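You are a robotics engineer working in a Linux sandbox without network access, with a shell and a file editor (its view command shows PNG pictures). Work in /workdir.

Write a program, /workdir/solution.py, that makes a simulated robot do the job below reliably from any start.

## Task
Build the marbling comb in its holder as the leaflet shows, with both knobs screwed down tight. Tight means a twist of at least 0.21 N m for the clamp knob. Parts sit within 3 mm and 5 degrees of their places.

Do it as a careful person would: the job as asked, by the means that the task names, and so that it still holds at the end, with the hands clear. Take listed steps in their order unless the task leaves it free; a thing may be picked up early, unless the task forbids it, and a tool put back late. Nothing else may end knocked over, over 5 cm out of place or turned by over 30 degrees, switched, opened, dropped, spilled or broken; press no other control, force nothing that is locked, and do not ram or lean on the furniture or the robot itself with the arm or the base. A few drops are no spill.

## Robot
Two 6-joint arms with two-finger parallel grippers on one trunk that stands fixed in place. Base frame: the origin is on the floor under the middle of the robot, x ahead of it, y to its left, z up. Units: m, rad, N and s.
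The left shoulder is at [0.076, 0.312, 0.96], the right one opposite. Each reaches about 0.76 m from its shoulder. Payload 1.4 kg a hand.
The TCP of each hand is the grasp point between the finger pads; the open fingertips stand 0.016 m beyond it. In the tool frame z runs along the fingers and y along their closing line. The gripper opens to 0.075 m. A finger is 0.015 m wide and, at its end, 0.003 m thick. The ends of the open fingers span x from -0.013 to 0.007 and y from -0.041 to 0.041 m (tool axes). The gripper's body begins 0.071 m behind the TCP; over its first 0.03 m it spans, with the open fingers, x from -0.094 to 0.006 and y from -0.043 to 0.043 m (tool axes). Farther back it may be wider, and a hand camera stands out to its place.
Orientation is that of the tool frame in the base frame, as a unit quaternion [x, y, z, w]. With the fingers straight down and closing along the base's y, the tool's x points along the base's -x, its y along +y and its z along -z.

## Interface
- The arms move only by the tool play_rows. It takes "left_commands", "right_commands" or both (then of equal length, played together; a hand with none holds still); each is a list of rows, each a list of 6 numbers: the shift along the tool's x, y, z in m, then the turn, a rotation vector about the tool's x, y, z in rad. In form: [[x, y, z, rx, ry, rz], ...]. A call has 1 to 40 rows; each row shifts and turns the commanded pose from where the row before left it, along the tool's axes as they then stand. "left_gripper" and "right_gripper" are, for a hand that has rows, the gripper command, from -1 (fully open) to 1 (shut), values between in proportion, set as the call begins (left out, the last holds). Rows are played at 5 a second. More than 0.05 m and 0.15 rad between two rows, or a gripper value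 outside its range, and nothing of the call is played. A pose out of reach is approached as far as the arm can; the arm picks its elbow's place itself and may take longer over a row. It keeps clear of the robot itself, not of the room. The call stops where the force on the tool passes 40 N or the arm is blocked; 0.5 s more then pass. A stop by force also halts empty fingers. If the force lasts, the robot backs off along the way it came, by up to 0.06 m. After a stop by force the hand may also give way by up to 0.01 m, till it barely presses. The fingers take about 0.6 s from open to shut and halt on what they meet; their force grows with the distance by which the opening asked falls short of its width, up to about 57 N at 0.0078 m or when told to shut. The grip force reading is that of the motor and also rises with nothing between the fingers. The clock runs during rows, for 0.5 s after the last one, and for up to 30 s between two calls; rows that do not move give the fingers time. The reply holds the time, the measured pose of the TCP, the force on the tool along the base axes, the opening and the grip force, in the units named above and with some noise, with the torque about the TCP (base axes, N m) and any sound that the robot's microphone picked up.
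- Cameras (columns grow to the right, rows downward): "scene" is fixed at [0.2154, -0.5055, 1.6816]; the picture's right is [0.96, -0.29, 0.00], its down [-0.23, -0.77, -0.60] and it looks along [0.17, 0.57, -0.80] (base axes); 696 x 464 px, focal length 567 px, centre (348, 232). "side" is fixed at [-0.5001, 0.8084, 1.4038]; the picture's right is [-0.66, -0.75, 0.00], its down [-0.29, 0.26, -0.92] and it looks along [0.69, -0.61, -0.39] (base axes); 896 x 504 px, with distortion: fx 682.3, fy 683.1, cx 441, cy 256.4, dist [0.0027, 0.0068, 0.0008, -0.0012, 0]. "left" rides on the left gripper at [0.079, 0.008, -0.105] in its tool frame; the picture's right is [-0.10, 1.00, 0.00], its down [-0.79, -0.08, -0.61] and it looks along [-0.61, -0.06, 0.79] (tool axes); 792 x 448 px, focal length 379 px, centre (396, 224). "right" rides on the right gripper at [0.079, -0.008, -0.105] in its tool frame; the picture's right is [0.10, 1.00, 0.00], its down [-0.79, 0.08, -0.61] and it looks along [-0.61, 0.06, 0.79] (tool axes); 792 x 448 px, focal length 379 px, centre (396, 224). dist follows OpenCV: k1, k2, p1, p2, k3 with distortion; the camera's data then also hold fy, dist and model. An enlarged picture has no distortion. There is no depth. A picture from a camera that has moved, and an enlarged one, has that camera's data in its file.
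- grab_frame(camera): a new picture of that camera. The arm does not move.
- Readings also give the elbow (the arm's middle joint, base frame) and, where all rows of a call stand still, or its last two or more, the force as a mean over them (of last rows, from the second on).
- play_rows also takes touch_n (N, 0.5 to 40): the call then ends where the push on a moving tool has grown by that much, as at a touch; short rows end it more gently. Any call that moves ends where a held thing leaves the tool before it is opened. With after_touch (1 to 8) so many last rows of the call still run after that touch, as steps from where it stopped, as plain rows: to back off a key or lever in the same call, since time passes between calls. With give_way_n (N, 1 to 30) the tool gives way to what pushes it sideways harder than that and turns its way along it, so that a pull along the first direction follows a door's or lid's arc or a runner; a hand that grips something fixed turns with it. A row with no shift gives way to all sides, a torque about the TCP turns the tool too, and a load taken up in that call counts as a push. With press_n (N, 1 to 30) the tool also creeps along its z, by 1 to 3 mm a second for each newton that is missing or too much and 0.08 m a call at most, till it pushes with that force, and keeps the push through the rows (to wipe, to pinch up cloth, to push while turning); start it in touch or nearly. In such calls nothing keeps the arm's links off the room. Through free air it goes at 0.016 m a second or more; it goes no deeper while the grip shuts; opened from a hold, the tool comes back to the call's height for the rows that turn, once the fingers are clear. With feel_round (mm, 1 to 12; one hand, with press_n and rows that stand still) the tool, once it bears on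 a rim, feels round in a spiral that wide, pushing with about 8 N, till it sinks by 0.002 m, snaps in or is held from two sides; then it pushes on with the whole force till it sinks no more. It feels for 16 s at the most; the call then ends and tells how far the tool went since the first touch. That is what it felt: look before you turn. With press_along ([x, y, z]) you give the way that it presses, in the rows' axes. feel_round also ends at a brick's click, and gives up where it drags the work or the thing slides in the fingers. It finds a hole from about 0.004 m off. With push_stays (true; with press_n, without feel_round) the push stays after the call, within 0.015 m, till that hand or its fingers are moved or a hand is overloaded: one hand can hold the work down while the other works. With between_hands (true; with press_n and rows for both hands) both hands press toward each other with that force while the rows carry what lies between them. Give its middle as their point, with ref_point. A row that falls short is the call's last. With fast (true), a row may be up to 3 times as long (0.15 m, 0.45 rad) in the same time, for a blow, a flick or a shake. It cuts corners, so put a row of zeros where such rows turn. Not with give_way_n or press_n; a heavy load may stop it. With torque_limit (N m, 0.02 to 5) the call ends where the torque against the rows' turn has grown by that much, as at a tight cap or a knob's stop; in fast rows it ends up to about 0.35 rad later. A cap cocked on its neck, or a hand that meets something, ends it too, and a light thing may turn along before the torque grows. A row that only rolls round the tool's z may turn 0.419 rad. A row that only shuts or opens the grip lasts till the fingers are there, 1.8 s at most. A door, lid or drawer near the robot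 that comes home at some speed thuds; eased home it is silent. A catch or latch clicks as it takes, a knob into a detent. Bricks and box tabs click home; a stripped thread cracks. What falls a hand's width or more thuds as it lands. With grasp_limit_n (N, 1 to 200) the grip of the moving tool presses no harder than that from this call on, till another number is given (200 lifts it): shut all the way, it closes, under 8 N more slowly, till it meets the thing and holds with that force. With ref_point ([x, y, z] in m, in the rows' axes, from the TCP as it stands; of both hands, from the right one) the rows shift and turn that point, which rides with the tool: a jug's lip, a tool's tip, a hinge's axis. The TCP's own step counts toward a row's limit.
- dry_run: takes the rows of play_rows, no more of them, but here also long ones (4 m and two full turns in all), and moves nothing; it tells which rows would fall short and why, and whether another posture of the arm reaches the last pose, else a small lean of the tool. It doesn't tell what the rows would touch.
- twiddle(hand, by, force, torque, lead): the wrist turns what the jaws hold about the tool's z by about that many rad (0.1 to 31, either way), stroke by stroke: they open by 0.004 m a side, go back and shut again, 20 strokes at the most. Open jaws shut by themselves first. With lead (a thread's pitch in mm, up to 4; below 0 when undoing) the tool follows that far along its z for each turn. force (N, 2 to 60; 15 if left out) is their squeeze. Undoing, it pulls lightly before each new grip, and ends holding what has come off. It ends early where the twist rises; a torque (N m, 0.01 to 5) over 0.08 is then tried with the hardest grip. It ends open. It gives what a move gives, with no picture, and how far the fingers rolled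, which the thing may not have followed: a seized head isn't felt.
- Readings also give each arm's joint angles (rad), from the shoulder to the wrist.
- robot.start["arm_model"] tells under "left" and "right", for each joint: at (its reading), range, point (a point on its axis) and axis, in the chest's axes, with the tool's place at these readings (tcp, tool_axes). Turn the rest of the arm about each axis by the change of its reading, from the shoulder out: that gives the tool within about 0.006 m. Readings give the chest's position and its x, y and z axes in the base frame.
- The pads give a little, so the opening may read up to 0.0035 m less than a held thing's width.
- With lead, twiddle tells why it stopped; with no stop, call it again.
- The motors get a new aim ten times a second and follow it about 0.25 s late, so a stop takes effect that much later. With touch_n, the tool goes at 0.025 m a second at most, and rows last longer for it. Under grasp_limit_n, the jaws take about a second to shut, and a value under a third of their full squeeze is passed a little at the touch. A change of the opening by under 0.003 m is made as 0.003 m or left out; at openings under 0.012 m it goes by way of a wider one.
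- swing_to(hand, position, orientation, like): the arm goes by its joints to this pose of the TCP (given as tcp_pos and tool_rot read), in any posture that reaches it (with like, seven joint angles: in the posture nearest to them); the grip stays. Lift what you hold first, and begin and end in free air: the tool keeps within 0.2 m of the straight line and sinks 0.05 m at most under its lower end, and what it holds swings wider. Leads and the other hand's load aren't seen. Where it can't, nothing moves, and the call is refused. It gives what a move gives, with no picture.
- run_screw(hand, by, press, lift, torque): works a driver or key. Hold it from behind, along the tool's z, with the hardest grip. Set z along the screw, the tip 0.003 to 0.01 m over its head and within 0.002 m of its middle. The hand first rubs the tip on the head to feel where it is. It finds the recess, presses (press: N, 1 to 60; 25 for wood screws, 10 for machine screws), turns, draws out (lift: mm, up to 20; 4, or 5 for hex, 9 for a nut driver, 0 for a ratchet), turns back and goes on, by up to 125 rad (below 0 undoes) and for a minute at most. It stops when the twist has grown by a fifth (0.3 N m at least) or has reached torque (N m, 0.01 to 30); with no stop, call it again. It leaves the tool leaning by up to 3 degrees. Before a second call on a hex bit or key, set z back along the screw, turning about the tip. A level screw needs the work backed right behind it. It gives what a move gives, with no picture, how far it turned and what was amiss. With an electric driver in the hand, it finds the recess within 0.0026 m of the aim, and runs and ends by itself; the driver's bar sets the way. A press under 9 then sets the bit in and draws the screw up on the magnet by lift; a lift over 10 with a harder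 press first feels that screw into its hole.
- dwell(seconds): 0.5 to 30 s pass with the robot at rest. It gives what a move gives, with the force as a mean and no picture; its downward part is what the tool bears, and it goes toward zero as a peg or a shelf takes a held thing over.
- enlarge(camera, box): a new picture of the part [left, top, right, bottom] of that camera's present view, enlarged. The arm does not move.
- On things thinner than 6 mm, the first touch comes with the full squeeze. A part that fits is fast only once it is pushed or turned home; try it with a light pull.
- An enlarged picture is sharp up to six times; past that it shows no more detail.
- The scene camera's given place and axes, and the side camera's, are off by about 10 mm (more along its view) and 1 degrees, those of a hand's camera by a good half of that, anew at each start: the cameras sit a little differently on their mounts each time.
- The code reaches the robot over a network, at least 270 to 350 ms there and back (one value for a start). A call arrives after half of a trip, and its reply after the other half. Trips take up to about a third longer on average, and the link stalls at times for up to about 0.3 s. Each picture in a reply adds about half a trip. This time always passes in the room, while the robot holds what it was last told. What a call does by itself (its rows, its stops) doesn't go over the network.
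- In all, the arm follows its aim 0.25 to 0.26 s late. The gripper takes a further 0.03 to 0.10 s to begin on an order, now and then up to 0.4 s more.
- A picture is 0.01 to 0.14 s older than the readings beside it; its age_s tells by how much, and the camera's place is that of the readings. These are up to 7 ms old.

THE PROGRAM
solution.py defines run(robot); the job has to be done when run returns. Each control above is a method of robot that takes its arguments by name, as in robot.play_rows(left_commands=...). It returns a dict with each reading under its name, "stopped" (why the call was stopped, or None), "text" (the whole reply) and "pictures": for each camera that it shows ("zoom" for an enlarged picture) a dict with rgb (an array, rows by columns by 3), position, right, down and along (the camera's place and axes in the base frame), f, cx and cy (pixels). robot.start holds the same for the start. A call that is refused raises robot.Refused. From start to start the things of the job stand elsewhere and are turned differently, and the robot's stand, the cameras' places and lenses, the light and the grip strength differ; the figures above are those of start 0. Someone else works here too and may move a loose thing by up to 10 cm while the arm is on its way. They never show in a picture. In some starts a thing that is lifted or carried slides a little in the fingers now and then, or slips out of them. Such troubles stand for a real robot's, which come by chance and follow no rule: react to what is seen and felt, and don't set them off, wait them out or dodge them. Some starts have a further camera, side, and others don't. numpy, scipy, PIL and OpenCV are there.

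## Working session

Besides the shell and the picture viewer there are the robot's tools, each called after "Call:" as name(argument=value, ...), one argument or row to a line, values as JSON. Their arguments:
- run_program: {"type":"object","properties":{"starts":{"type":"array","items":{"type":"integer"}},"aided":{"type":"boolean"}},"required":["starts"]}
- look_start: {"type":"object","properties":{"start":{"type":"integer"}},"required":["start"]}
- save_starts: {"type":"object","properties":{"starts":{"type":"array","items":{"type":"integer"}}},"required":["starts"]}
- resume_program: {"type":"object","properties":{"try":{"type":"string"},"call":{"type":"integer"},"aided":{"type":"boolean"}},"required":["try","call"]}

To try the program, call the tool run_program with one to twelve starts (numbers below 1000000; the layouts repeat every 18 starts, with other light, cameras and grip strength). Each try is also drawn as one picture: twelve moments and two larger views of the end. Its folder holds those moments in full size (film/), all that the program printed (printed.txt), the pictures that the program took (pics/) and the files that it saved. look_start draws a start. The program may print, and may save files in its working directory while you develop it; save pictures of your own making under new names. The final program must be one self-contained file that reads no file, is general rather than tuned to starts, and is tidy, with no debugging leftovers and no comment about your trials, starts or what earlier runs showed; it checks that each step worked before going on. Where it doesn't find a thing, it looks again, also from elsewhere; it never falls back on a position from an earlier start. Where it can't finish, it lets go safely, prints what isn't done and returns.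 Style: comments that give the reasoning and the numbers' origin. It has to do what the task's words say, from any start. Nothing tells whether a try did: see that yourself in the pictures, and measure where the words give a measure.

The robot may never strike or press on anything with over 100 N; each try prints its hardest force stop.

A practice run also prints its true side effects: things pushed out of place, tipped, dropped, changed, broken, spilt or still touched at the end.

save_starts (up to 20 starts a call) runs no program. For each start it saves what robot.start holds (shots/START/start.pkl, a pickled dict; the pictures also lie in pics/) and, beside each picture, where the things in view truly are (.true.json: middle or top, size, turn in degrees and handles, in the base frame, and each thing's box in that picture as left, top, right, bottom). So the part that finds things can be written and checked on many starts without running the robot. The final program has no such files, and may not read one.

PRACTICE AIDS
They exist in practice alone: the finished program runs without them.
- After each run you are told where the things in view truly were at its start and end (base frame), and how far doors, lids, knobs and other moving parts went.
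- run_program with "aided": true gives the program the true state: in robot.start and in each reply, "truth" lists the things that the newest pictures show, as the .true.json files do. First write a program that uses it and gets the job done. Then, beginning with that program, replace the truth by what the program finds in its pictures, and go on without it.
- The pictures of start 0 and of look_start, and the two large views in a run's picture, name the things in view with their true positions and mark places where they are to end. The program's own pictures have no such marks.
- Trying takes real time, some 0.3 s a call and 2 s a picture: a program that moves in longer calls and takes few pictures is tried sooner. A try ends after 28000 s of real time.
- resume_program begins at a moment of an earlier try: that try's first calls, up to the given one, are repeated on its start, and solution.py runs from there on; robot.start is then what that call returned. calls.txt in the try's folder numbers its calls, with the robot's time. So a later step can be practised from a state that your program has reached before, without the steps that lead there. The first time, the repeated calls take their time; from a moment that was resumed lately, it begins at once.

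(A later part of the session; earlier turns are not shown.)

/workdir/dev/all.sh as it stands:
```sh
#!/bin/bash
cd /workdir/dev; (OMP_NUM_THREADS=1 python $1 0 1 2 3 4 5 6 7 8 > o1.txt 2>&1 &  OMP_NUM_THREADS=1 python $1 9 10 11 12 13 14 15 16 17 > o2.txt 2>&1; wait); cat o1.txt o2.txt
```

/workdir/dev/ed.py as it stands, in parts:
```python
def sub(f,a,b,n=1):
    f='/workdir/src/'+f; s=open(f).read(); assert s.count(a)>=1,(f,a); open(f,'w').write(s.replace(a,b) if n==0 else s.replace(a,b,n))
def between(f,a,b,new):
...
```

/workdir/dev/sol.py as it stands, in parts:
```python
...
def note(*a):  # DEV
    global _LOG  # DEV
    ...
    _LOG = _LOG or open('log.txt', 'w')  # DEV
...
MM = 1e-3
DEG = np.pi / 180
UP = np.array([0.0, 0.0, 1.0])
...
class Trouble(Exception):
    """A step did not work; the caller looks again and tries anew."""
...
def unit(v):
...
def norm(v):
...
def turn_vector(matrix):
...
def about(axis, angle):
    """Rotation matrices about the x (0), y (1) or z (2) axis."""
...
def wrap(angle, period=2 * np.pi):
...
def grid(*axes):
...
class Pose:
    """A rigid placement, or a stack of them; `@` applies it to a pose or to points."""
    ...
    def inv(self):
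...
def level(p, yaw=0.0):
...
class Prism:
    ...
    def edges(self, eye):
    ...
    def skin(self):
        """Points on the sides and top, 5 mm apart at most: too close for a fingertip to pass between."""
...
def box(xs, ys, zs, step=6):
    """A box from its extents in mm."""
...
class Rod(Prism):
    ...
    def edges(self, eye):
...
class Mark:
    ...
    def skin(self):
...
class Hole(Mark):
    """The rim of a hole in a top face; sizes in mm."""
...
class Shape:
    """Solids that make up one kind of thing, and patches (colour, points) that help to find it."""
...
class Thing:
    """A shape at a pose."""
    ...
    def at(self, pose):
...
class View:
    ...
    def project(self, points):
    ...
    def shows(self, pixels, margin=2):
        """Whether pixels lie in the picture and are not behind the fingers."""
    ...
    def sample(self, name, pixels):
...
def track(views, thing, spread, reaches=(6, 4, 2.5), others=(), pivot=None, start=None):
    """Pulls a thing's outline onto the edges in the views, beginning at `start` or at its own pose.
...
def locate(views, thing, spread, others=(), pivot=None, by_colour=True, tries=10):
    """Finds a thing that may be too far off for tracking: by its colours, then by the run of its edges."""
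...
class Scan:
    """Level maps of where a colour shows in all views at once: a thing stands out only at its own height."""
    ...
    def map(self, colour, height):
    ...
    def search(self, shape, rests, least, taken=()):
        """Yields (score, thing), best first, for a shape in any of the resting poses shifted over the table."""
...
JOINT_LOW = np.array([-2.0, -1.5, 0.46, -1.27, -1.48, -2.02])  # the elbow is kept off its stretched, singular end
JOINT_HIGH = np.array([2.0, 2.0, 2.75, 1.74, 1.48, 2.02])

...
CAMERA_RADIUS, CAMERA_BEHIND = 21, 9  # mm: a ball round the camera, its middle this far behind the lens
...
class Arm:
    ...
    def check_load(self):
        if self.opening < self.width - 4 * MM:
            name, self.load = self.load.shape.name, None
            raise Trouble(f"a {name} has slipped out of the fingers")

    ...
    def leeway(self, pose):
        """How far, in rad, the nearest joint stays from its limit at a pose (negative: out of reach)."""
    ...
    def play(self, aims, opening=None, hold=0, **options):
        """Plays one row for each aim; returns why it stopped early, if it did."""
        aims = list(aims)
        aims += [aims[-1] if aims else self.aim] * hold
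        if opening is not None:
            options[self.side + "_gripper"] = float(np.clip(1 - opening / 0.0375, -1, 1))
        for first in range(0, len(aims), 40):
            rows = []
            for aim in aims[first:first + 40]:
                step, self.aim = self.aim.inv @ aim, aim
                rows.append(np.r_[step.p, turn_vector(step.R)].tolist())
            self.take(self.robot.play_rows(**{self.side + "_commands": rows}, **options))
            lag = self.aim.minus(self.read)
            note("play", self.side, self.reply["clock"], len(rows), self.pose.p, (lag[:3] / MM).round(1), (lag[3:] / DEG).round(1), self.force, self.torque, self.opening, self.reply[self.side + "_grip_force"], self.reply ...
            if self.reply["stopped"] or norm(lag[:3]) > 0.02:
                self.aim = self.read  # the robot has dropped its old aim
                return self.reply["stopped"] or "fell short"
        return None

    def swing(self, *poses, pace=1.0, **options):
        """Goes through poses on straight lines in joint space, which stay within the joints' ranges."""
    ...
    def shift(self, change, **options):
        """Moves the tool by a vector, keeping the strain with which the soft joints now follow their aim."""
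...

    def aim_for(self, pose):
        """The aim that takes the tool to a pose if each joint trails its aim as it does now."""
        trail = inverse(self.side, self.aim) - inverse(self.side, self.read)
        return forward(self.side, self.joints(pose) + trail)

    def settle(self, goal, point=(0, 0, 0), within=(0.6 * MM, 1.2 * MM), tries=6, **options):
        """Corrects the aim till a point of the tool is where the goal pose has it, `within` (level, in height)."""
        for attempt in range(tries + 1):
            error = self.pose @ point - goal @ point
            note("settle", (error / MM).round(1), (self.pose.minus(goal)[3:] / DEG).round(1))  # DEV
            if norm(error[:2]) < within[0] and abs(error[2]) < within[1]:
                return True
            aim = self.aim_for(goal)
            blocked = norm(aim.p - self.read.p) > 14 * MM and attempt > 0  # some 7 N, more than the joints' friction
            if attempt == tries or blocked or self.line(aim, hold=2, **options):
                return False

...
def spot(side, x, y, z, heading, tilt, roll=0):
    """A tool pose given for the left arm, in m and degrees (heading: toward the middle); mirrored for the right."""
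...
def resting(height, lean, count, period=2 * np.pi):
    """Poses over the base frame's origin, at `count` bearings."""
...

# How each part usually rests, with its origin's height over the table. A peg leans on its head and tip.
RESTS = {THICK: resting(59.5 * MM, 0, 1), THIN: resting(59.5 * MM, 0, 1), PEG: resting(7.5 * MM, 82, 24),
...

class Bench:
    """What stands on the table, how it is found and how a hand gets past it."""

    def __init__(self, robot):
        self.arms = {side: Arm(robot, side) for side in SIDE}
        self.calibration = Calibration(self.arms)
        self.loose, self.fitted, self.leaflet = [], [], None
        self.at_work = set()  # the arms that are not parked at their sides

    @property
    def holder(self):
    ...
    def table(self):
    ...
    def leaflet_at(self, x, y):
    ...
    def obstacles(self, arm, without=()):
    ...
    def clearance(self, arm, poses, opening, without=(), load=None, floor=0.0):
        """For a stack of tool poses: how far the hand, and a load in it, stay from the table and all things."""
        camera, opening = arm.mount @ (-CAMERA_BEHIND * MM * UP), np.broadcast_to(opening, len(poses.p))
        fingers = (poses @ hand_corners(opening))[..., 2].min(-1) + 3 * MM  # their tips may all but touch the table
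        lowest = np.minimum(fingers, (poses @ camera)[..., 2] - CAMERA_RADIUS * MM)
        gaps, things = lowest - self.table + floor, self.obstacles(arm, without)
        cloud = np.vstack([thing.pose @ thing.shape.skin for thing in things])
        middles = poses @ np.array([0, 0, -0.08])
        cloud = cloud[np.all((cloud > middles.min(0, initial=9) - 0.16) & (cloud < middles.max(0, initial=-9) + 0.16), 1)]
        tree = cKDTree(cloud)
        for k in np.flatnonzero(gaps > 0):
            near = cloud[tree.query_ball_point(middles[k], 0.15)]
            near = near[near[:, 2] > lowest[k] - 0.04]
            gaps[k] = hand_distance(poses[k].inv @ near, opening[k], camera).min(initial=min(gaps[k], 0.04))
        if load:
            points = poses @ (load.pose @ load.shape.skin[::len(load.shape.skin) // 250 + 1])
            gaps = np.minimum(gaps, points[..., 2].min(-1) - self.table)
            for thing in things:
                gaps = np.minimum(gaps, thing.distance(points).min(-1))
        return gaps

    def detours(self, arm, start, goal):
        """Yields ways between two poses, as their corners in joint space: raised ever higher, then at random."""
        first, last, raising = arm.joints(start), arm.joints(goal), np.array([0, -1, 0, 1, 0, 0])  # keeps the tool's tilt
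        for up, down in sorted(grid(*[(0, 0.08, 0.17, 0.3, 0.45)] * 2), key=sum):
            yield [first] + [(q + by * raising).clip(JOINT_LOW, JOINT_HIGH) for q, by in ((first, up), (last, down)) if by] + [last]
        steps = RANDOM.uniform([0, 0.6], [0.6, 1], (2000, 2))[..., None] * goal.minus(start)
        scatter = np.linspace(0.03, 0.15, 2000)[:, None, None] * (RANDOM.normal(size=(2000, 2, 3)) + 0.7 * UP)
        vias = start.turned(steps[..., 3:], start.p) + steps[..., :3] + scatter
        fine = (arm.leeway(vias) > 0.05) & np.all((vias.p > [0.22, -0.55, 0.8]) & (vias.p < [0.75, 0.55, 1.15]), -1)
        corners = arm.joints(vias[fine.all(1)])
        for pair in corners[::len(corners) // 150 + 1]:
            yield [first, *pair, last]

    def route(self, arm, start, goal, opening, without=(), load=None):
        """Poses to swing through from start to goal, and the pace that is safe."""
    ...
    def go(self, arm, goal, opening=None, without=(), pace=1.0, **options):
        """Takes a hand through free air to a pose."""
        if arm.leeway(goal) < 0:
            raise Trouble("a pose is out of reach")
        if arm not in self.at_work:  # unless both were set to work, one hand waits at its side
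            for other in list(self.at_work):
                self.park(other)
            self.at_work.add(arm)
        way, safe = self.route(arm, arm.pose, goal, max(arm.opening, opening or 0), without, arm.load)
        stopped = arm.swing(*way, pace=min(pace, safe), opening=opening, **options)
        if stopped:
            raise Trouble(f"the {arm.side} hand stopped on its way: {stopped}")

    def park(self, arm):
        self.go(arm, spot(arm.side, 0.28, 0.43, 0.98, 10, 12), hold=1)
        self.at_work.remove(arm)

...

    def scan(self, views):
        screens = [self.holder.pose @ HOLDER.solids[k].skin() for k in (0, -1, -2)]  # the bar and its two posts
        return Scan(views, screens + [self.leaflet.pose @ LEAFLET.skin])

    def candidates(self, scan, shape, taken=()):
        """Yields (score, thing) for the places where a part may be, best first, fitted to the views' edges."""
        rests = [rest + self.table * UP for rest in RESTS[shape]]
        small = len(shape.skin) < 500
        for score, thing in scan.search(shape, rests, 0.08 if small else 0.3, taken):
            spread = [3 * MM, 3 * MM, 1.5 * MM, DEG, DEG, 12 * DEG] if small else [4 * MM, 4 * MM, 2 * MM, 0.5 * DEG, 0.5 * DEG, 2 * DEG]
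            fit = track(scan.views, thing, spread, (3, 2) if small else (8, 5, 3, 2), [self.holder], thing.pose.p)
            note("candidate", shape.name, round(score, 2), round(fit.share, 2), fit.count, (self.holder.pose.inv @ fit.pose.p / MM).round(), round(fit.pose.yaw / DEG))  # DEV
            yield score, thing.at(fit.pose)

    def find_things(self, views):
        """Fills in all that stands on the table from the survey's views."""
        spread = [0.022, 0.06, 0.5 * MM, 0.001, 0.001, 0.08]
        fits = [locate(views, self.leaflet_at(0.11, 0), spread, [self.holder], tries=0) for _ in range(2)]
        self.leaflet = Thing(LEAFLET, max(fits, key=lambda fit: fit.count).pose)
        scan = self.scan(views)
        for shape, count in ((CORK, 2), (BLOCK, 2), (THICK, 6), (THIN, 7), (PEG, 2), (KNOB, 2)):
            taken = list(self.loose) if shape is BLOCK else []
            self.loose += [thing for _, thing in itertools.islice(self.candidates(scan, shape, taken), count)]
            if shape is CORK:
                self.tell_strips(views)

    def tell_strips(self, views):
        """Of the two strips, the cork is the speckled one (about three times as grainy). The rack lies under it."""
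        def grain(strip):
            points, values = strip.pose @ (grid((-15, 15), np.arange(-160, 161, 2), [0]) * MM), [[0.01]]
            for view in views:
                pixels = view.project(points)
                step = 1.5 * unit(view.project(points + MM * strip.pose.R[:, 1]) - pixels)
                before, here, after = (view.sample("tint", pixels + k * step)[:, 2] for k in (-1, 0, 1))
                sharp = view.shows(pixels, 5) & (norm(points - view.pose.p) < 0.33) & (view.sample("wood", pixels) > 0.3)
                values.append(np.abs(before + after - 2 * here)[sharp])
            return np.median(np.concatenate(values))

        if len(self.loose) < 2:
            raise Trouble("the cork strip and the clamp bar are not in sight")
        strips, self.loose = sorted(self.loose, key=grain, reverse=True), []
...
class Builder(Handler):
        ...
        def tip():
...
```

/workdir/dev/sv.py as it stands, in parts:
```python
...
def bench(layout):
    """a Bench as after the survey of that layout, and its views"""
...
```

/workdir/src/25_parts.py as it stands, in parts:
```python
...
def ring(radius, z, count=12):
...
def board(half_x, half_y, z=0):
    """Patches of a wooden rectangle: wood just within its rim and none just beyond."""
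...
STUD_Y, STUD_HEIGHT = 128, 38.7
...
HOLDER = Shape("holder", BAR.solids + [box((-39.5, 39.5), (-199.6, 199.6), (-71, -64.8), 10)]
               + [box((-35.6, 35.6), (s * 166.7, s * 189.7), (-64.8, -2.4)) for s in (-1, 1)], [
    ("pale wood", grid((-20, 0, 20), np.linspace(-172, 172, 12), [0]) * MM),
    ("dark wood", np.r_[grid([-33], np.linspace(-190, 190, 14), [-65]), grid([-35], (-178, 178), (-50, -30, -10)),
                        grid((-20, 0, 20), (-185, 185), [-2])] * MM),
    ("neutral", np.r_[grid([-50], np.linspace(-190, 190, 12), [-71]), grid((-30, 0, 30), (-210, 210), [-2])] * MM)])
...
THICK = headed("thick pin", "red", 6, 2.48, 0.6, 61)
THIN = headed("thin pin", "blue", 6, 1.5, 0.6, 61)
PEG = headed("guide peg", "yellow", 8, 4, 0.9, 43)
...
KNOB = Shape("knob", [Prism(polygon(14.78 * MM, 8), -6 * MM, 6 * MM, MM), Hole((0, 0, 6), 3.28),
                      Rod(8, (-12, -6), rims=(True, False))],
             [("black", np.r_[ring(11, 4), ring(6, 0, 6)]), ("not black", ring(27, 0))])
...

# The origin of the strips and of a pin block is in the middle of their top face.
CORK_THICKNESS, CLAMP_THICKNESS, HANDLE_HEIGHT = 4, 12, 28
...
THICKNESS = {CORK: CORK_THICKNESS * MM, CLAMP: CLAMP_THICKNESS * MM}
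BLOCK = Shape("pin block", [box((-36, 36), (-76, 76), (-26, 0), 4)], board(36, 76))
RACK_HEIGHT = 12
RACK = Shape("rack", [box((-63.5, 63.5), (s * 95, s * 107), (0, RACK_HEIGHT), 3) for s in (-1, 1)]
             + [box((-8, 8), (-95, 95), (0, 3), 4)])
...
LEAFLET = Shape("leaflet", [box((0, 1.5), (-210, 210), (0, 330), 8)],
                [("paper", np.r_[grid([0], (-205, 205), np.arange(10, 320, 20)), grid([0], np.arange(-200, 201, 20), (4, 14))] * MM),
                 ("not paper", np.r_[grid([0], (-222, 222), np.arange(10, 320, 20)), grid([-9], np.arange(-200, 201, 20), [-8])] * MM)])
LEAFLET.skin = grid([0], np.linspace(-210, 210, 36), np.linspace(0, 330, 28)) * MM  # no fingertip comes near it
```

View /workdir/v/k.png

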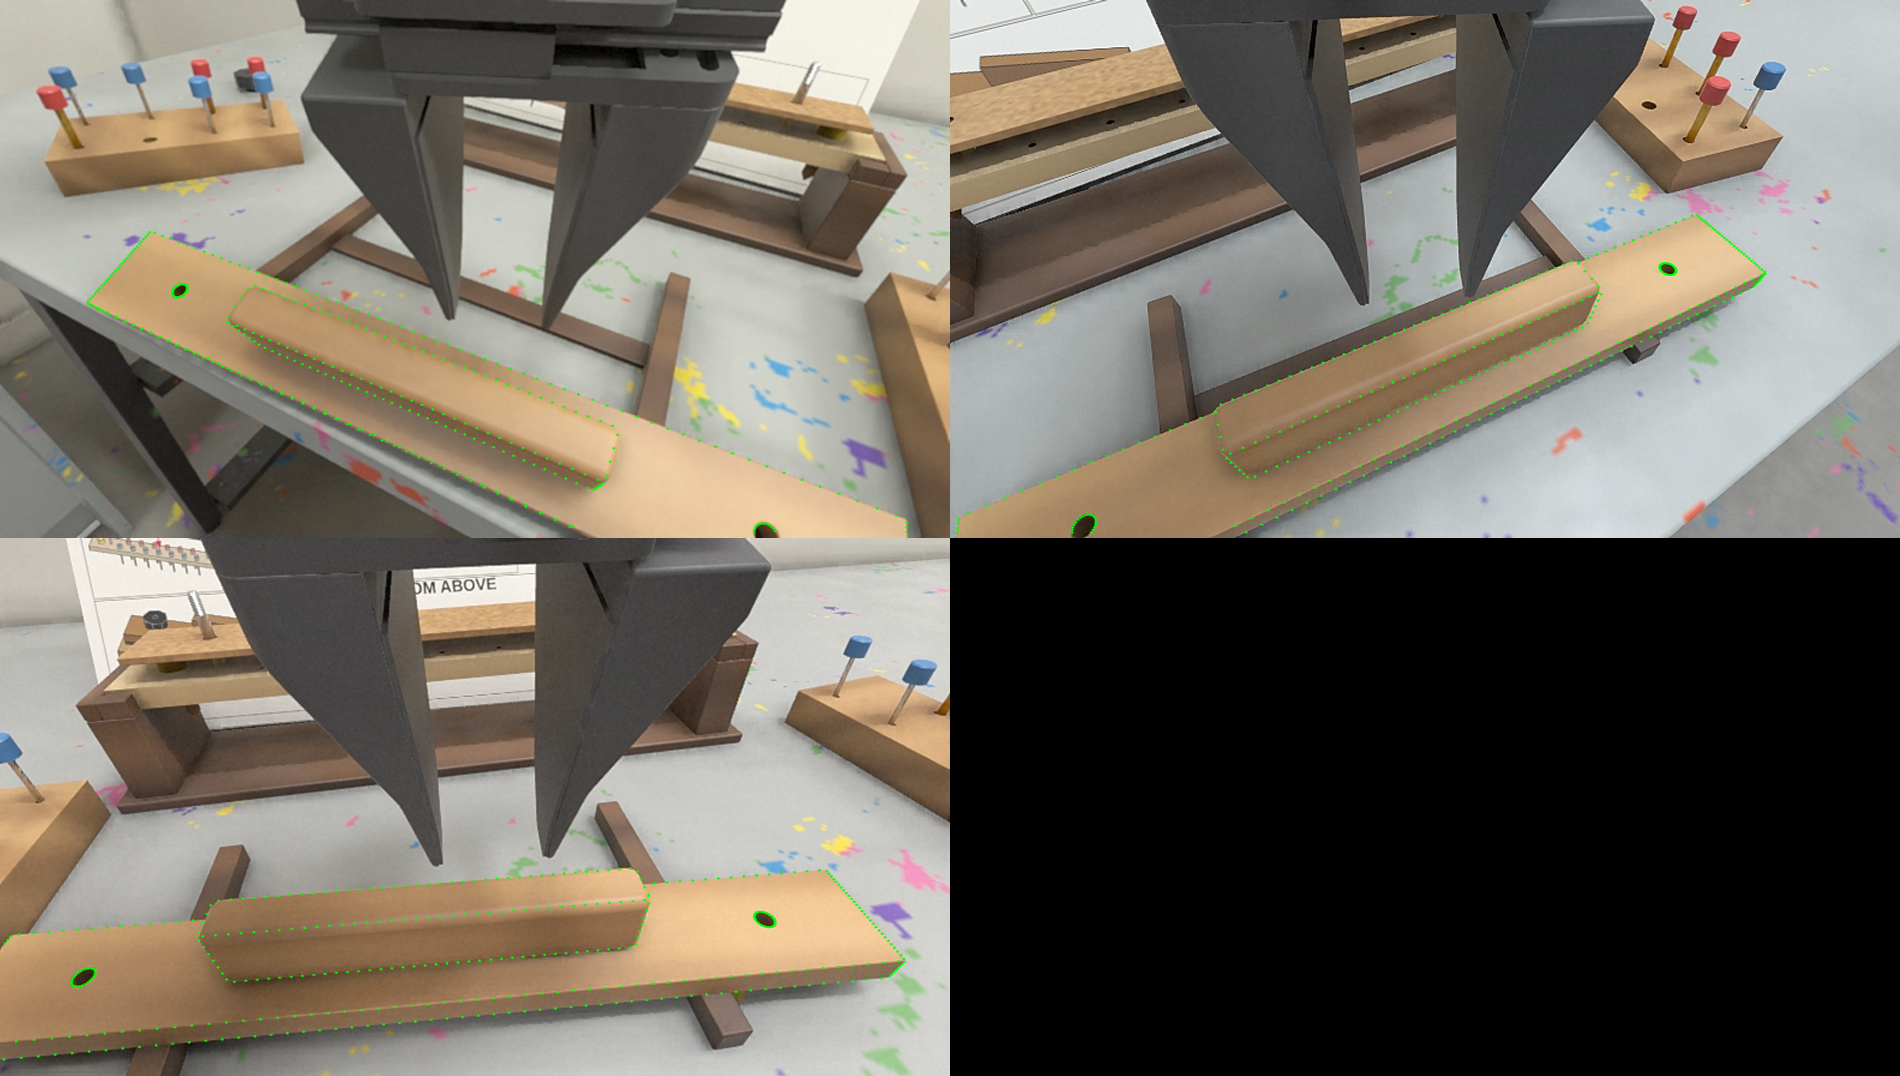

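```bash
cd /workdir/dev && cat > x.py <<'E'
from ed import *
between('25_parts.py','# The origin of the strips','BLOCK = Shape','''# The origin of the strips and of a pin block is in the middle of their top face. The clamp bar's edges are
# rounded, so that it looks a little smaller than the fingers find it.
CORK_THICKNESS, CLAMP_THICKNESS, HANDLE_WIDTH, HANDLE_HEIGHT, STRIP_END = 4, 12, 18, 28, 168
STRIP_HOLES = [Hole((0, s * STUD_Y, 0), 3.6) for s in (-1, 1)]
STRIP_PATCHES = board(22, STRIP_END) + [("not wood", np.array([hole.centre for hole in STRIP_HOLES])),
                                        ("wood", np.vstack([hole.centre + ring(6.5, 0, 6) for hole in STRIP_HOLES]))]
CORK = Shape("cork strip", [box((-22, 22), (-STRIP_END, STRIP_END), (-CORK_THICKNESS, 0), 1.2)] + STRIP_HOLES, STRIP_PATCHES)
CLAMP = Shape("clamp bar", [box((-21.8, 21.8), (-167.7, 167.7), (-11.4, 0), 1.5), box((-8.4, 8.4), (-73.6, 73.6), (0, 27), 4)]
              + STRIP_HOLES, STRIP_PATCHES)
STRIP = Shape("strip", CORK.solids, STRIP_PATCHES[:2])  # either of them, seen from afar
THICKNESS = {CORK: CORK_THICKNESS * MM, CLAMP: CLAMP_THICKNESS * MM}
''')
sub('25_parts.py','''# no fingertip comes near it
''','''# no fingertip comes near it

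KIT = {CORK: 1, CLAMP: 1, BLOCK: 2, THICK: 6, THIN: 7, PEG: 2, KNOB: 2}
''')
sub('30_arm.py','JOINT_HIGH = np.array([2.0, 2.0, 2.75, 1.74, 1.48, 2.02])','JOINT_HIGH = np.array([2.0, 2.0, 2.3, 1.74, 1.48, 2.02])  # and from folding the hand into the arm\'s own base')
sub('30_arm.py','''        if self.opening < self.width - 4 * MM:''','''        if self.load and self.opening < max(self.width - 4 * MM, self.width / 2):''')
sub('30_arm.py','''                self.aim = self.read  # the robot has dropped its old aim
''','''                note("STOP", self.reply["text"][:600])  # DEV
                self.aim = self.read  # the robot has dropped its old aim
''')
sub('30_arm.py','''            blocked = norm(aim.p - self.read.p) > 14 * MM and attempt > 0  # some 7 N, more than the joints' friction
''','''            blocked = norm(self.force) > 12 or (norm(aim.p - self.read.p) > 14 * MM and attempt > 0)  # beyond the joints' friction
''')
sub('30_arm.py','''    def aim_for(self, pose):''','''    def rise(self, height, **options):
        """Lifts the tool by a height, or as far as the arm reaches."""
        for step in np.linspace(height, 0, 5, endpoint=False):
            if self.leeway(self.pose + step * UP) > min(0, self.leeway(self.pose)) - 0.1:
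                return self.shift(step * UP, **options)
        return None

    def aim_for(self, pose):''')

# bench
between('40_bench.py',"# How each part usually rests",'class Bench','''# How each part usually rests, with its origin's height over the table. A pin or peg that lies leans on its head and tip.
LYING = {THICK: resting(5.9 * MM, 84.5, 12), THIN: resting(5.9 * MM, 84.5, 12), PEG: resting(7.5 * MM, 82, 12),
         KNOB: resting(12 * MM, 0, 2, np.pi / 4)}
RESTS = {THICK: resting(59.5 * MM, 0, 1), THIN: resting(59.5 * MM, 0, 1), PEG: resting(7.5 * MM, 82, 24), KNOB: LYING[KNOB],
         BLOCK: resting(26 * MM, 0, 45, np.pi), STRIP: resting(19 * MM, 0, 90, np.pi)}


def strip_rests(strip, table):
    """How a strip may lie where it is: on the rack, on the table, or propped on the rack's ends at about 20 degrees."""
    rests = ((RACK_HEIGHT, 0), (0, 0), (7, -20), (7, 20))
    return [Pose(np.r_[strip.pose.p[:2], table + THICKNESS[strip.shape] + height * MM],
                 about(2, wrap(strip.pose.yaw, np.pi)) @ about(1, roll * DEG)) for height, roll in rests]


''')
sub('40_bench.py','''        self.loose, self.fitted, self.leaflet = [], [], None
''','''        self.loose, self.fitted, self.leaflet = [], [], None
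        self.paint = {}  # for each kind of pin, the splashes on the table that look like its head
        self.misses = []  # things that a close look did not confirm
''')
between('40_bench.py','        gaps, things = lowest - self.table + floor','        cloud = np.vstack','''        gaps, things = lowest - self.table + floor, self.obstacles(arm, without)
        # The plate that carries the arms reaches 0.13 m ahead at shoulder height.
        for point, radius in ((camera, CAMERA_RADIUS * MM), (np.array([-0.044, 0, -0.085]), 0.05), (np.zeros(3), 0.04)):
            gaps = np.minimum(gaps, (poses @ point - [0.13, 0, 0.96])[..., ::2].max(-1) - radius)
''')
sub('40_bench.py','''            gaps = np.minimum(gaps, points[..., 2].min(-1) - self.table)
''','''            gaps = np.minimum(gaps, np.minimum(points[..., 2] - self.table, points[..., 0] - 0.13).min(-1))
''')
sub('40_bench.py','(vias.p < [0.75, 0.55, 1.15])','(vias.p < [0.75, 0.55, 1.2])')
between('40_bench.py','        way, safe = self.route(arm, arm.pose, goal','    def park','''        for _ in range(3):  # the robot may cut a swing short to keep clear of itself
            way, safe = self.route(arm, arm.pose, goal, max(arm.opening, opening or 0), without, arm.load)
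            stopped = arm.swing(*way, pace=min(pace, safe), opening=opening, **options)
            arm.check_load()
            if stopped != "fell short":
                break
        if stopped:
            raise Trouble(f"the {arm.side} hand stopped on its way: {stopped}")

''')
sub('40_bench.py','''        self.go(arm, spot(arm.side, 0.28, 0.43, 0.98, 10, 12), hold=1)
''','''        self.go(arm, spot(arm.side, 0.28, 0.43, 0.98, 10, 12), hold=1)
''')
between('40_bench.py','    def scan(self, views):',None,'''    def scan(self, views):
        screens = [self.holder.pose @ HOLDER.solids[k].skin() for k in (0, -1, -2)]  # the bar and its two posts
        return Scan(views, screens + [thing.pose @ thing.shape.skin for thing in [self.leaflet] + self.fitted])

    def candidates(self, scan, shape, rests, taken=()):
        """Yields the things that may be parts of a kind, best first, fitted to the views' edges."""
        small = len(shape.skin) < 500
        for score, thing in scan.search(shape, [rest + self.table * UP for rest in rests], 0.08 if small else 0.3, taken):
            spread = [3 * MM, 3 * MM, 1.5 * MM, DEG, DEG, 12 * DEG] if small else [4 * MM, 4 * MM, 2 * MM, 0.5 * DEG, 0.5 * DEG, 2 * DEG]
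            fit = track(scan.views, thing, spread, (3, 2) if small else (8, 5, 3, 2), [self.holder], thing.pose.p)
            note("candidate", shape.name, round(score, 2), round(fit.share, 2), fit.count, (self.holder.pose.inv @ fit.pose.p / MM).round(), round(fit.pose.yaw / DEG))  # DEV
            if sum(miss.shape is shape and norm(miss.pose.p - fit.pose.p) < 0.015 for miss in self.misses) < 2:
                yield thing.at(fit.pose)

    def find_things(self, views):
        """Finds all that stands on the table in views of it. The hands must be empty."""
        if not self.leaflet:
            spread = [0.022, 0.06, 0.5 * MM, 0.001, 0.001, 0.08]
            fits = [locate(views, self.leaflet_at(0.11, 0), spread, [self.holder], tries=0) for _ in range(2)]
            self.leaflet = Thing(LEAFLET, max(fits, key=lambda fit: fit.count).pose)
        scan, counts = self.scan(views), collections.Counter(KIT) - collections.Counter(thing.shape for thing in self.fitted)
        self.loose = [thing for thing in self.loose if thing.shape is RACK]
        self.find_strips(scan, [shape for shape in THICKNESS if counts[shape]])
        for shape in (BLOCK, THICK, THIN, PEG, KNOB):
            rests, taken = RESTS[shape], [thing for thing in self.loose if shape is BLOCK and thing.shape in THICKNESS]
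            if shape in self.paint:  # by now a pin may have fallen
                rests, taken = rests + LYING[shape][:1], self.paint[shape]
            elif shape in (THICK, THIN):
                self.paint[shape] = [thing for _, thing in scan.search(shape, [LYING[shape][0] + self.table * UP], 0.08)]
            self.loose += itertools.islice(self.candidates(scan, shape, rests, taken), counts[shape])

    def find_strips(self, scan, shapes):
        """Finds the strips. Of the two, the cork is the speckled one (three times as grainy); it starts on the rack's far half."""
        def grain(strip):
            points, values = strip.pose @ (grid((-15, 15), np.arange(-160, 161, 2), [0]) * MM), [[0.01]]
            for view in scan.views:
                pixels = view.project(points)
                step = 1.5 * unit(view.project(points + MM * strip.pose.R[:, 1]) - pixels)
                before, here, after = (view.sample("tint", pixels + k * step)[:, 2] for k in (-1, 0, 1))
                sharp = view.shows(pixels, 5) & (norm(points - view.pose.p) < 0.33) & (view.sample("wood", pixels) > 0.3)
                values.append(np.abs(before + after - 2 * here)[sharp])
            return np.median(np.concatenate(values))

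        strips = list(itertools.islice(self.candidates(scan, STRIP, RESTS[STRIP]), len(shapes)))
        if len(strips) < len(shapes):
            raise Trouble("a strip is not in sight")
        for strip, shape in zip(sorted(strips, key=grain, reverse=True), shapes):
            fits = [track(scan.views, Thing(shape, rest), [2 * MM, 2 * MM, MM, 0.5 * DEG, 0.5 * DEG, DEG], (6, 4, 3, 2), [self.holder], rest.p)
                    for rest in strip_rests(Thing(shape, strip.pose), self.table)]
            note("strip", shape.name, [round(fit.score, 2) for fit in fits])  # DEV
            pose = max(fits, key=lambda fit: fit.score).pose
            if not self.loose:
                self.loose.append(Thing(RACK, level(np.r_[pose.p[:2], self.table], pose.yaw) @ Pose([-38 * MM, 0, 0])))
            self.loose.append(Thing(shape, pose))
''')
E
python x.py && cd .. && python build.py lib && cat > dev/t42.py <<'E'
from sv import *
import sol
for L in map(int,sys.argv[1:]):
    b,V=bench(L); H=b.holder.pose; t0=time.time(); msgs=[]
    sol.note=lambda *a: msgs.append(a)
    b.find_things(V)
    pickle.dump([(t.shape.name,np.array(t.pose.p),np.array(t.pose.R)) for t in b.loose+[b.leaflet]],open(f'/workdir/v/things{L}.pkl','wb'))
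    S=[t for t in b.loose if t.shape in THICKNESS]
    print(L,len(b.loose),[list(map(float,m[2])) for m in msgs if m[0]=='strip'],[(round((t.pose.p[2]-b.table)/MM),round(turn_vector(about(2,-t.pose.yaw)@t.pose.R)[1]/DEG)) for t in S],((S[0].pose.inv@S[1].pose.p)[:2]/MM).round(),'paint',[len(v) for v in b.paint.values()],round(time.time()-t0))
E
dev/all.sh t42.py
```

```text
0 22 [[0.52, 0.43, 0.31, 0.39], [0.52, 0.41, 0.23, 0.37]] [(13, 0), (21, 0)] [-77.  -1.] paint [0, 6] 31
1 22 [[0.54, 0.46, 0.41, 0.33], [0.52, 0.34, 0.37, 0.26]] [(16, 1), (23, 0)] [-76.  -0.] paint [2, 2] 30
2 22 [[0.49, 0.44, 0.41, 0.35], [0.35, 0.4, 0.51, 0.35]] [(13, -1), (17, -21)] [-116.  -55.] paint [5, 5] 29
3 22 [[0.52, 0.46, 0.3, 0.2], [0.53, 0.37, 0.38, 0.36]] [(14, 1), (22, 1)] [-77.   1.] paint [0, 1] 27
4 22 [[0.5, 0.38, 0.34, 0.44], [0.36, 0.31, 0.35, 0.29]] [(15, 0), (22, 0)] [-51.  44.] paint [0, 3] 29
5 22 [[0.55, 0.48, 0.34, 0.31], [0.37, 0.45, 0.56, 0.39]] [(14, -1), (17, -22)] [-119.  -12.] paint [0, 4] 31
6 22 [[0.47, 0.45, 0.44, 0.41], [0.44, 0.37, 0.34, 0.36]] [(16, 0), (23, 0)] [-80.  18.] paint [0, 6] 30
7 22 [[0.59, 0.51, 0.45, 0.45], [0.59, 0.43, 0.37, 0.37]] [(14, 0), (23, 0)] [-76.  -0.] paint [0, 4] 27
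8 22 [[0.59, 0.46, 0.46, 0.22], [0.56, 0.44, 0.38, 0.37]] [(15, 0), (22, -1)] [-84.  54.] paint [4, 3] 28
9 22 [[0.55, 0.48, 0.38, 0.09], [0.55, 0.41, 0.4, 0.35]] [(15, 1), (23, 0)] [-76.   1.] paint [0, 1] 32
10 22 [[0.6, 0.47, 0.51, 0.45], [0.4, 0.39, 0.35, 0.33]] [(15, 0), (23, 1)] [-112.  -40.] paint [0, 1] 30
11 22 [[0.47, 0.44, 0.43, 0.43], [0.39, 0.26, 0.1, 0.37]] [(15, 0), (23, -1)] [-115.  -25.] paint [2, 5] 28
12 22 [[0.48, 0.41, 0.36, 0.35], [0.5, 0.38, 0.39, 0.09]] [(14, 0), (23, 0)] [-70.   1.] paint [1, 1] 28
13 22 [[0.57, 0.48, 0.42, 0.32], [0.61, 0.37, 0.4, 0.16]] [(15, 0), (23, 0)] [-76.  -0.] paint [1, 3] 30
14 22 [[0.58, 0.48, 0.48, 0.38], [0.6, 0.48, 0.4, 0.24]] [(14, 0), (22, -1)] [-100.   31.] paint [2, 7] 31
15 22 [[0.54, 0.43, 0.25, 0.24], [0.57, 0.37, 0.4, 0.18]] [(14, 0), (23, 0)] [-59.  -0.] paint [1, 5] 28
16 22 [[0.52, 0.46, 0.33, 0.4], [0.49, 0.39, 0.4, 0.37]] [(15, 0), (23, 0)] [-76.   1.] paint [2, 2] 26
17 22 [[0.55, 0.43, 0.43, 0.36], [0.52, 0.4, 0.33, 0.33]] [(15, 1), (22, 0)] [-76.  -0.] paint [1, 5] 28
```

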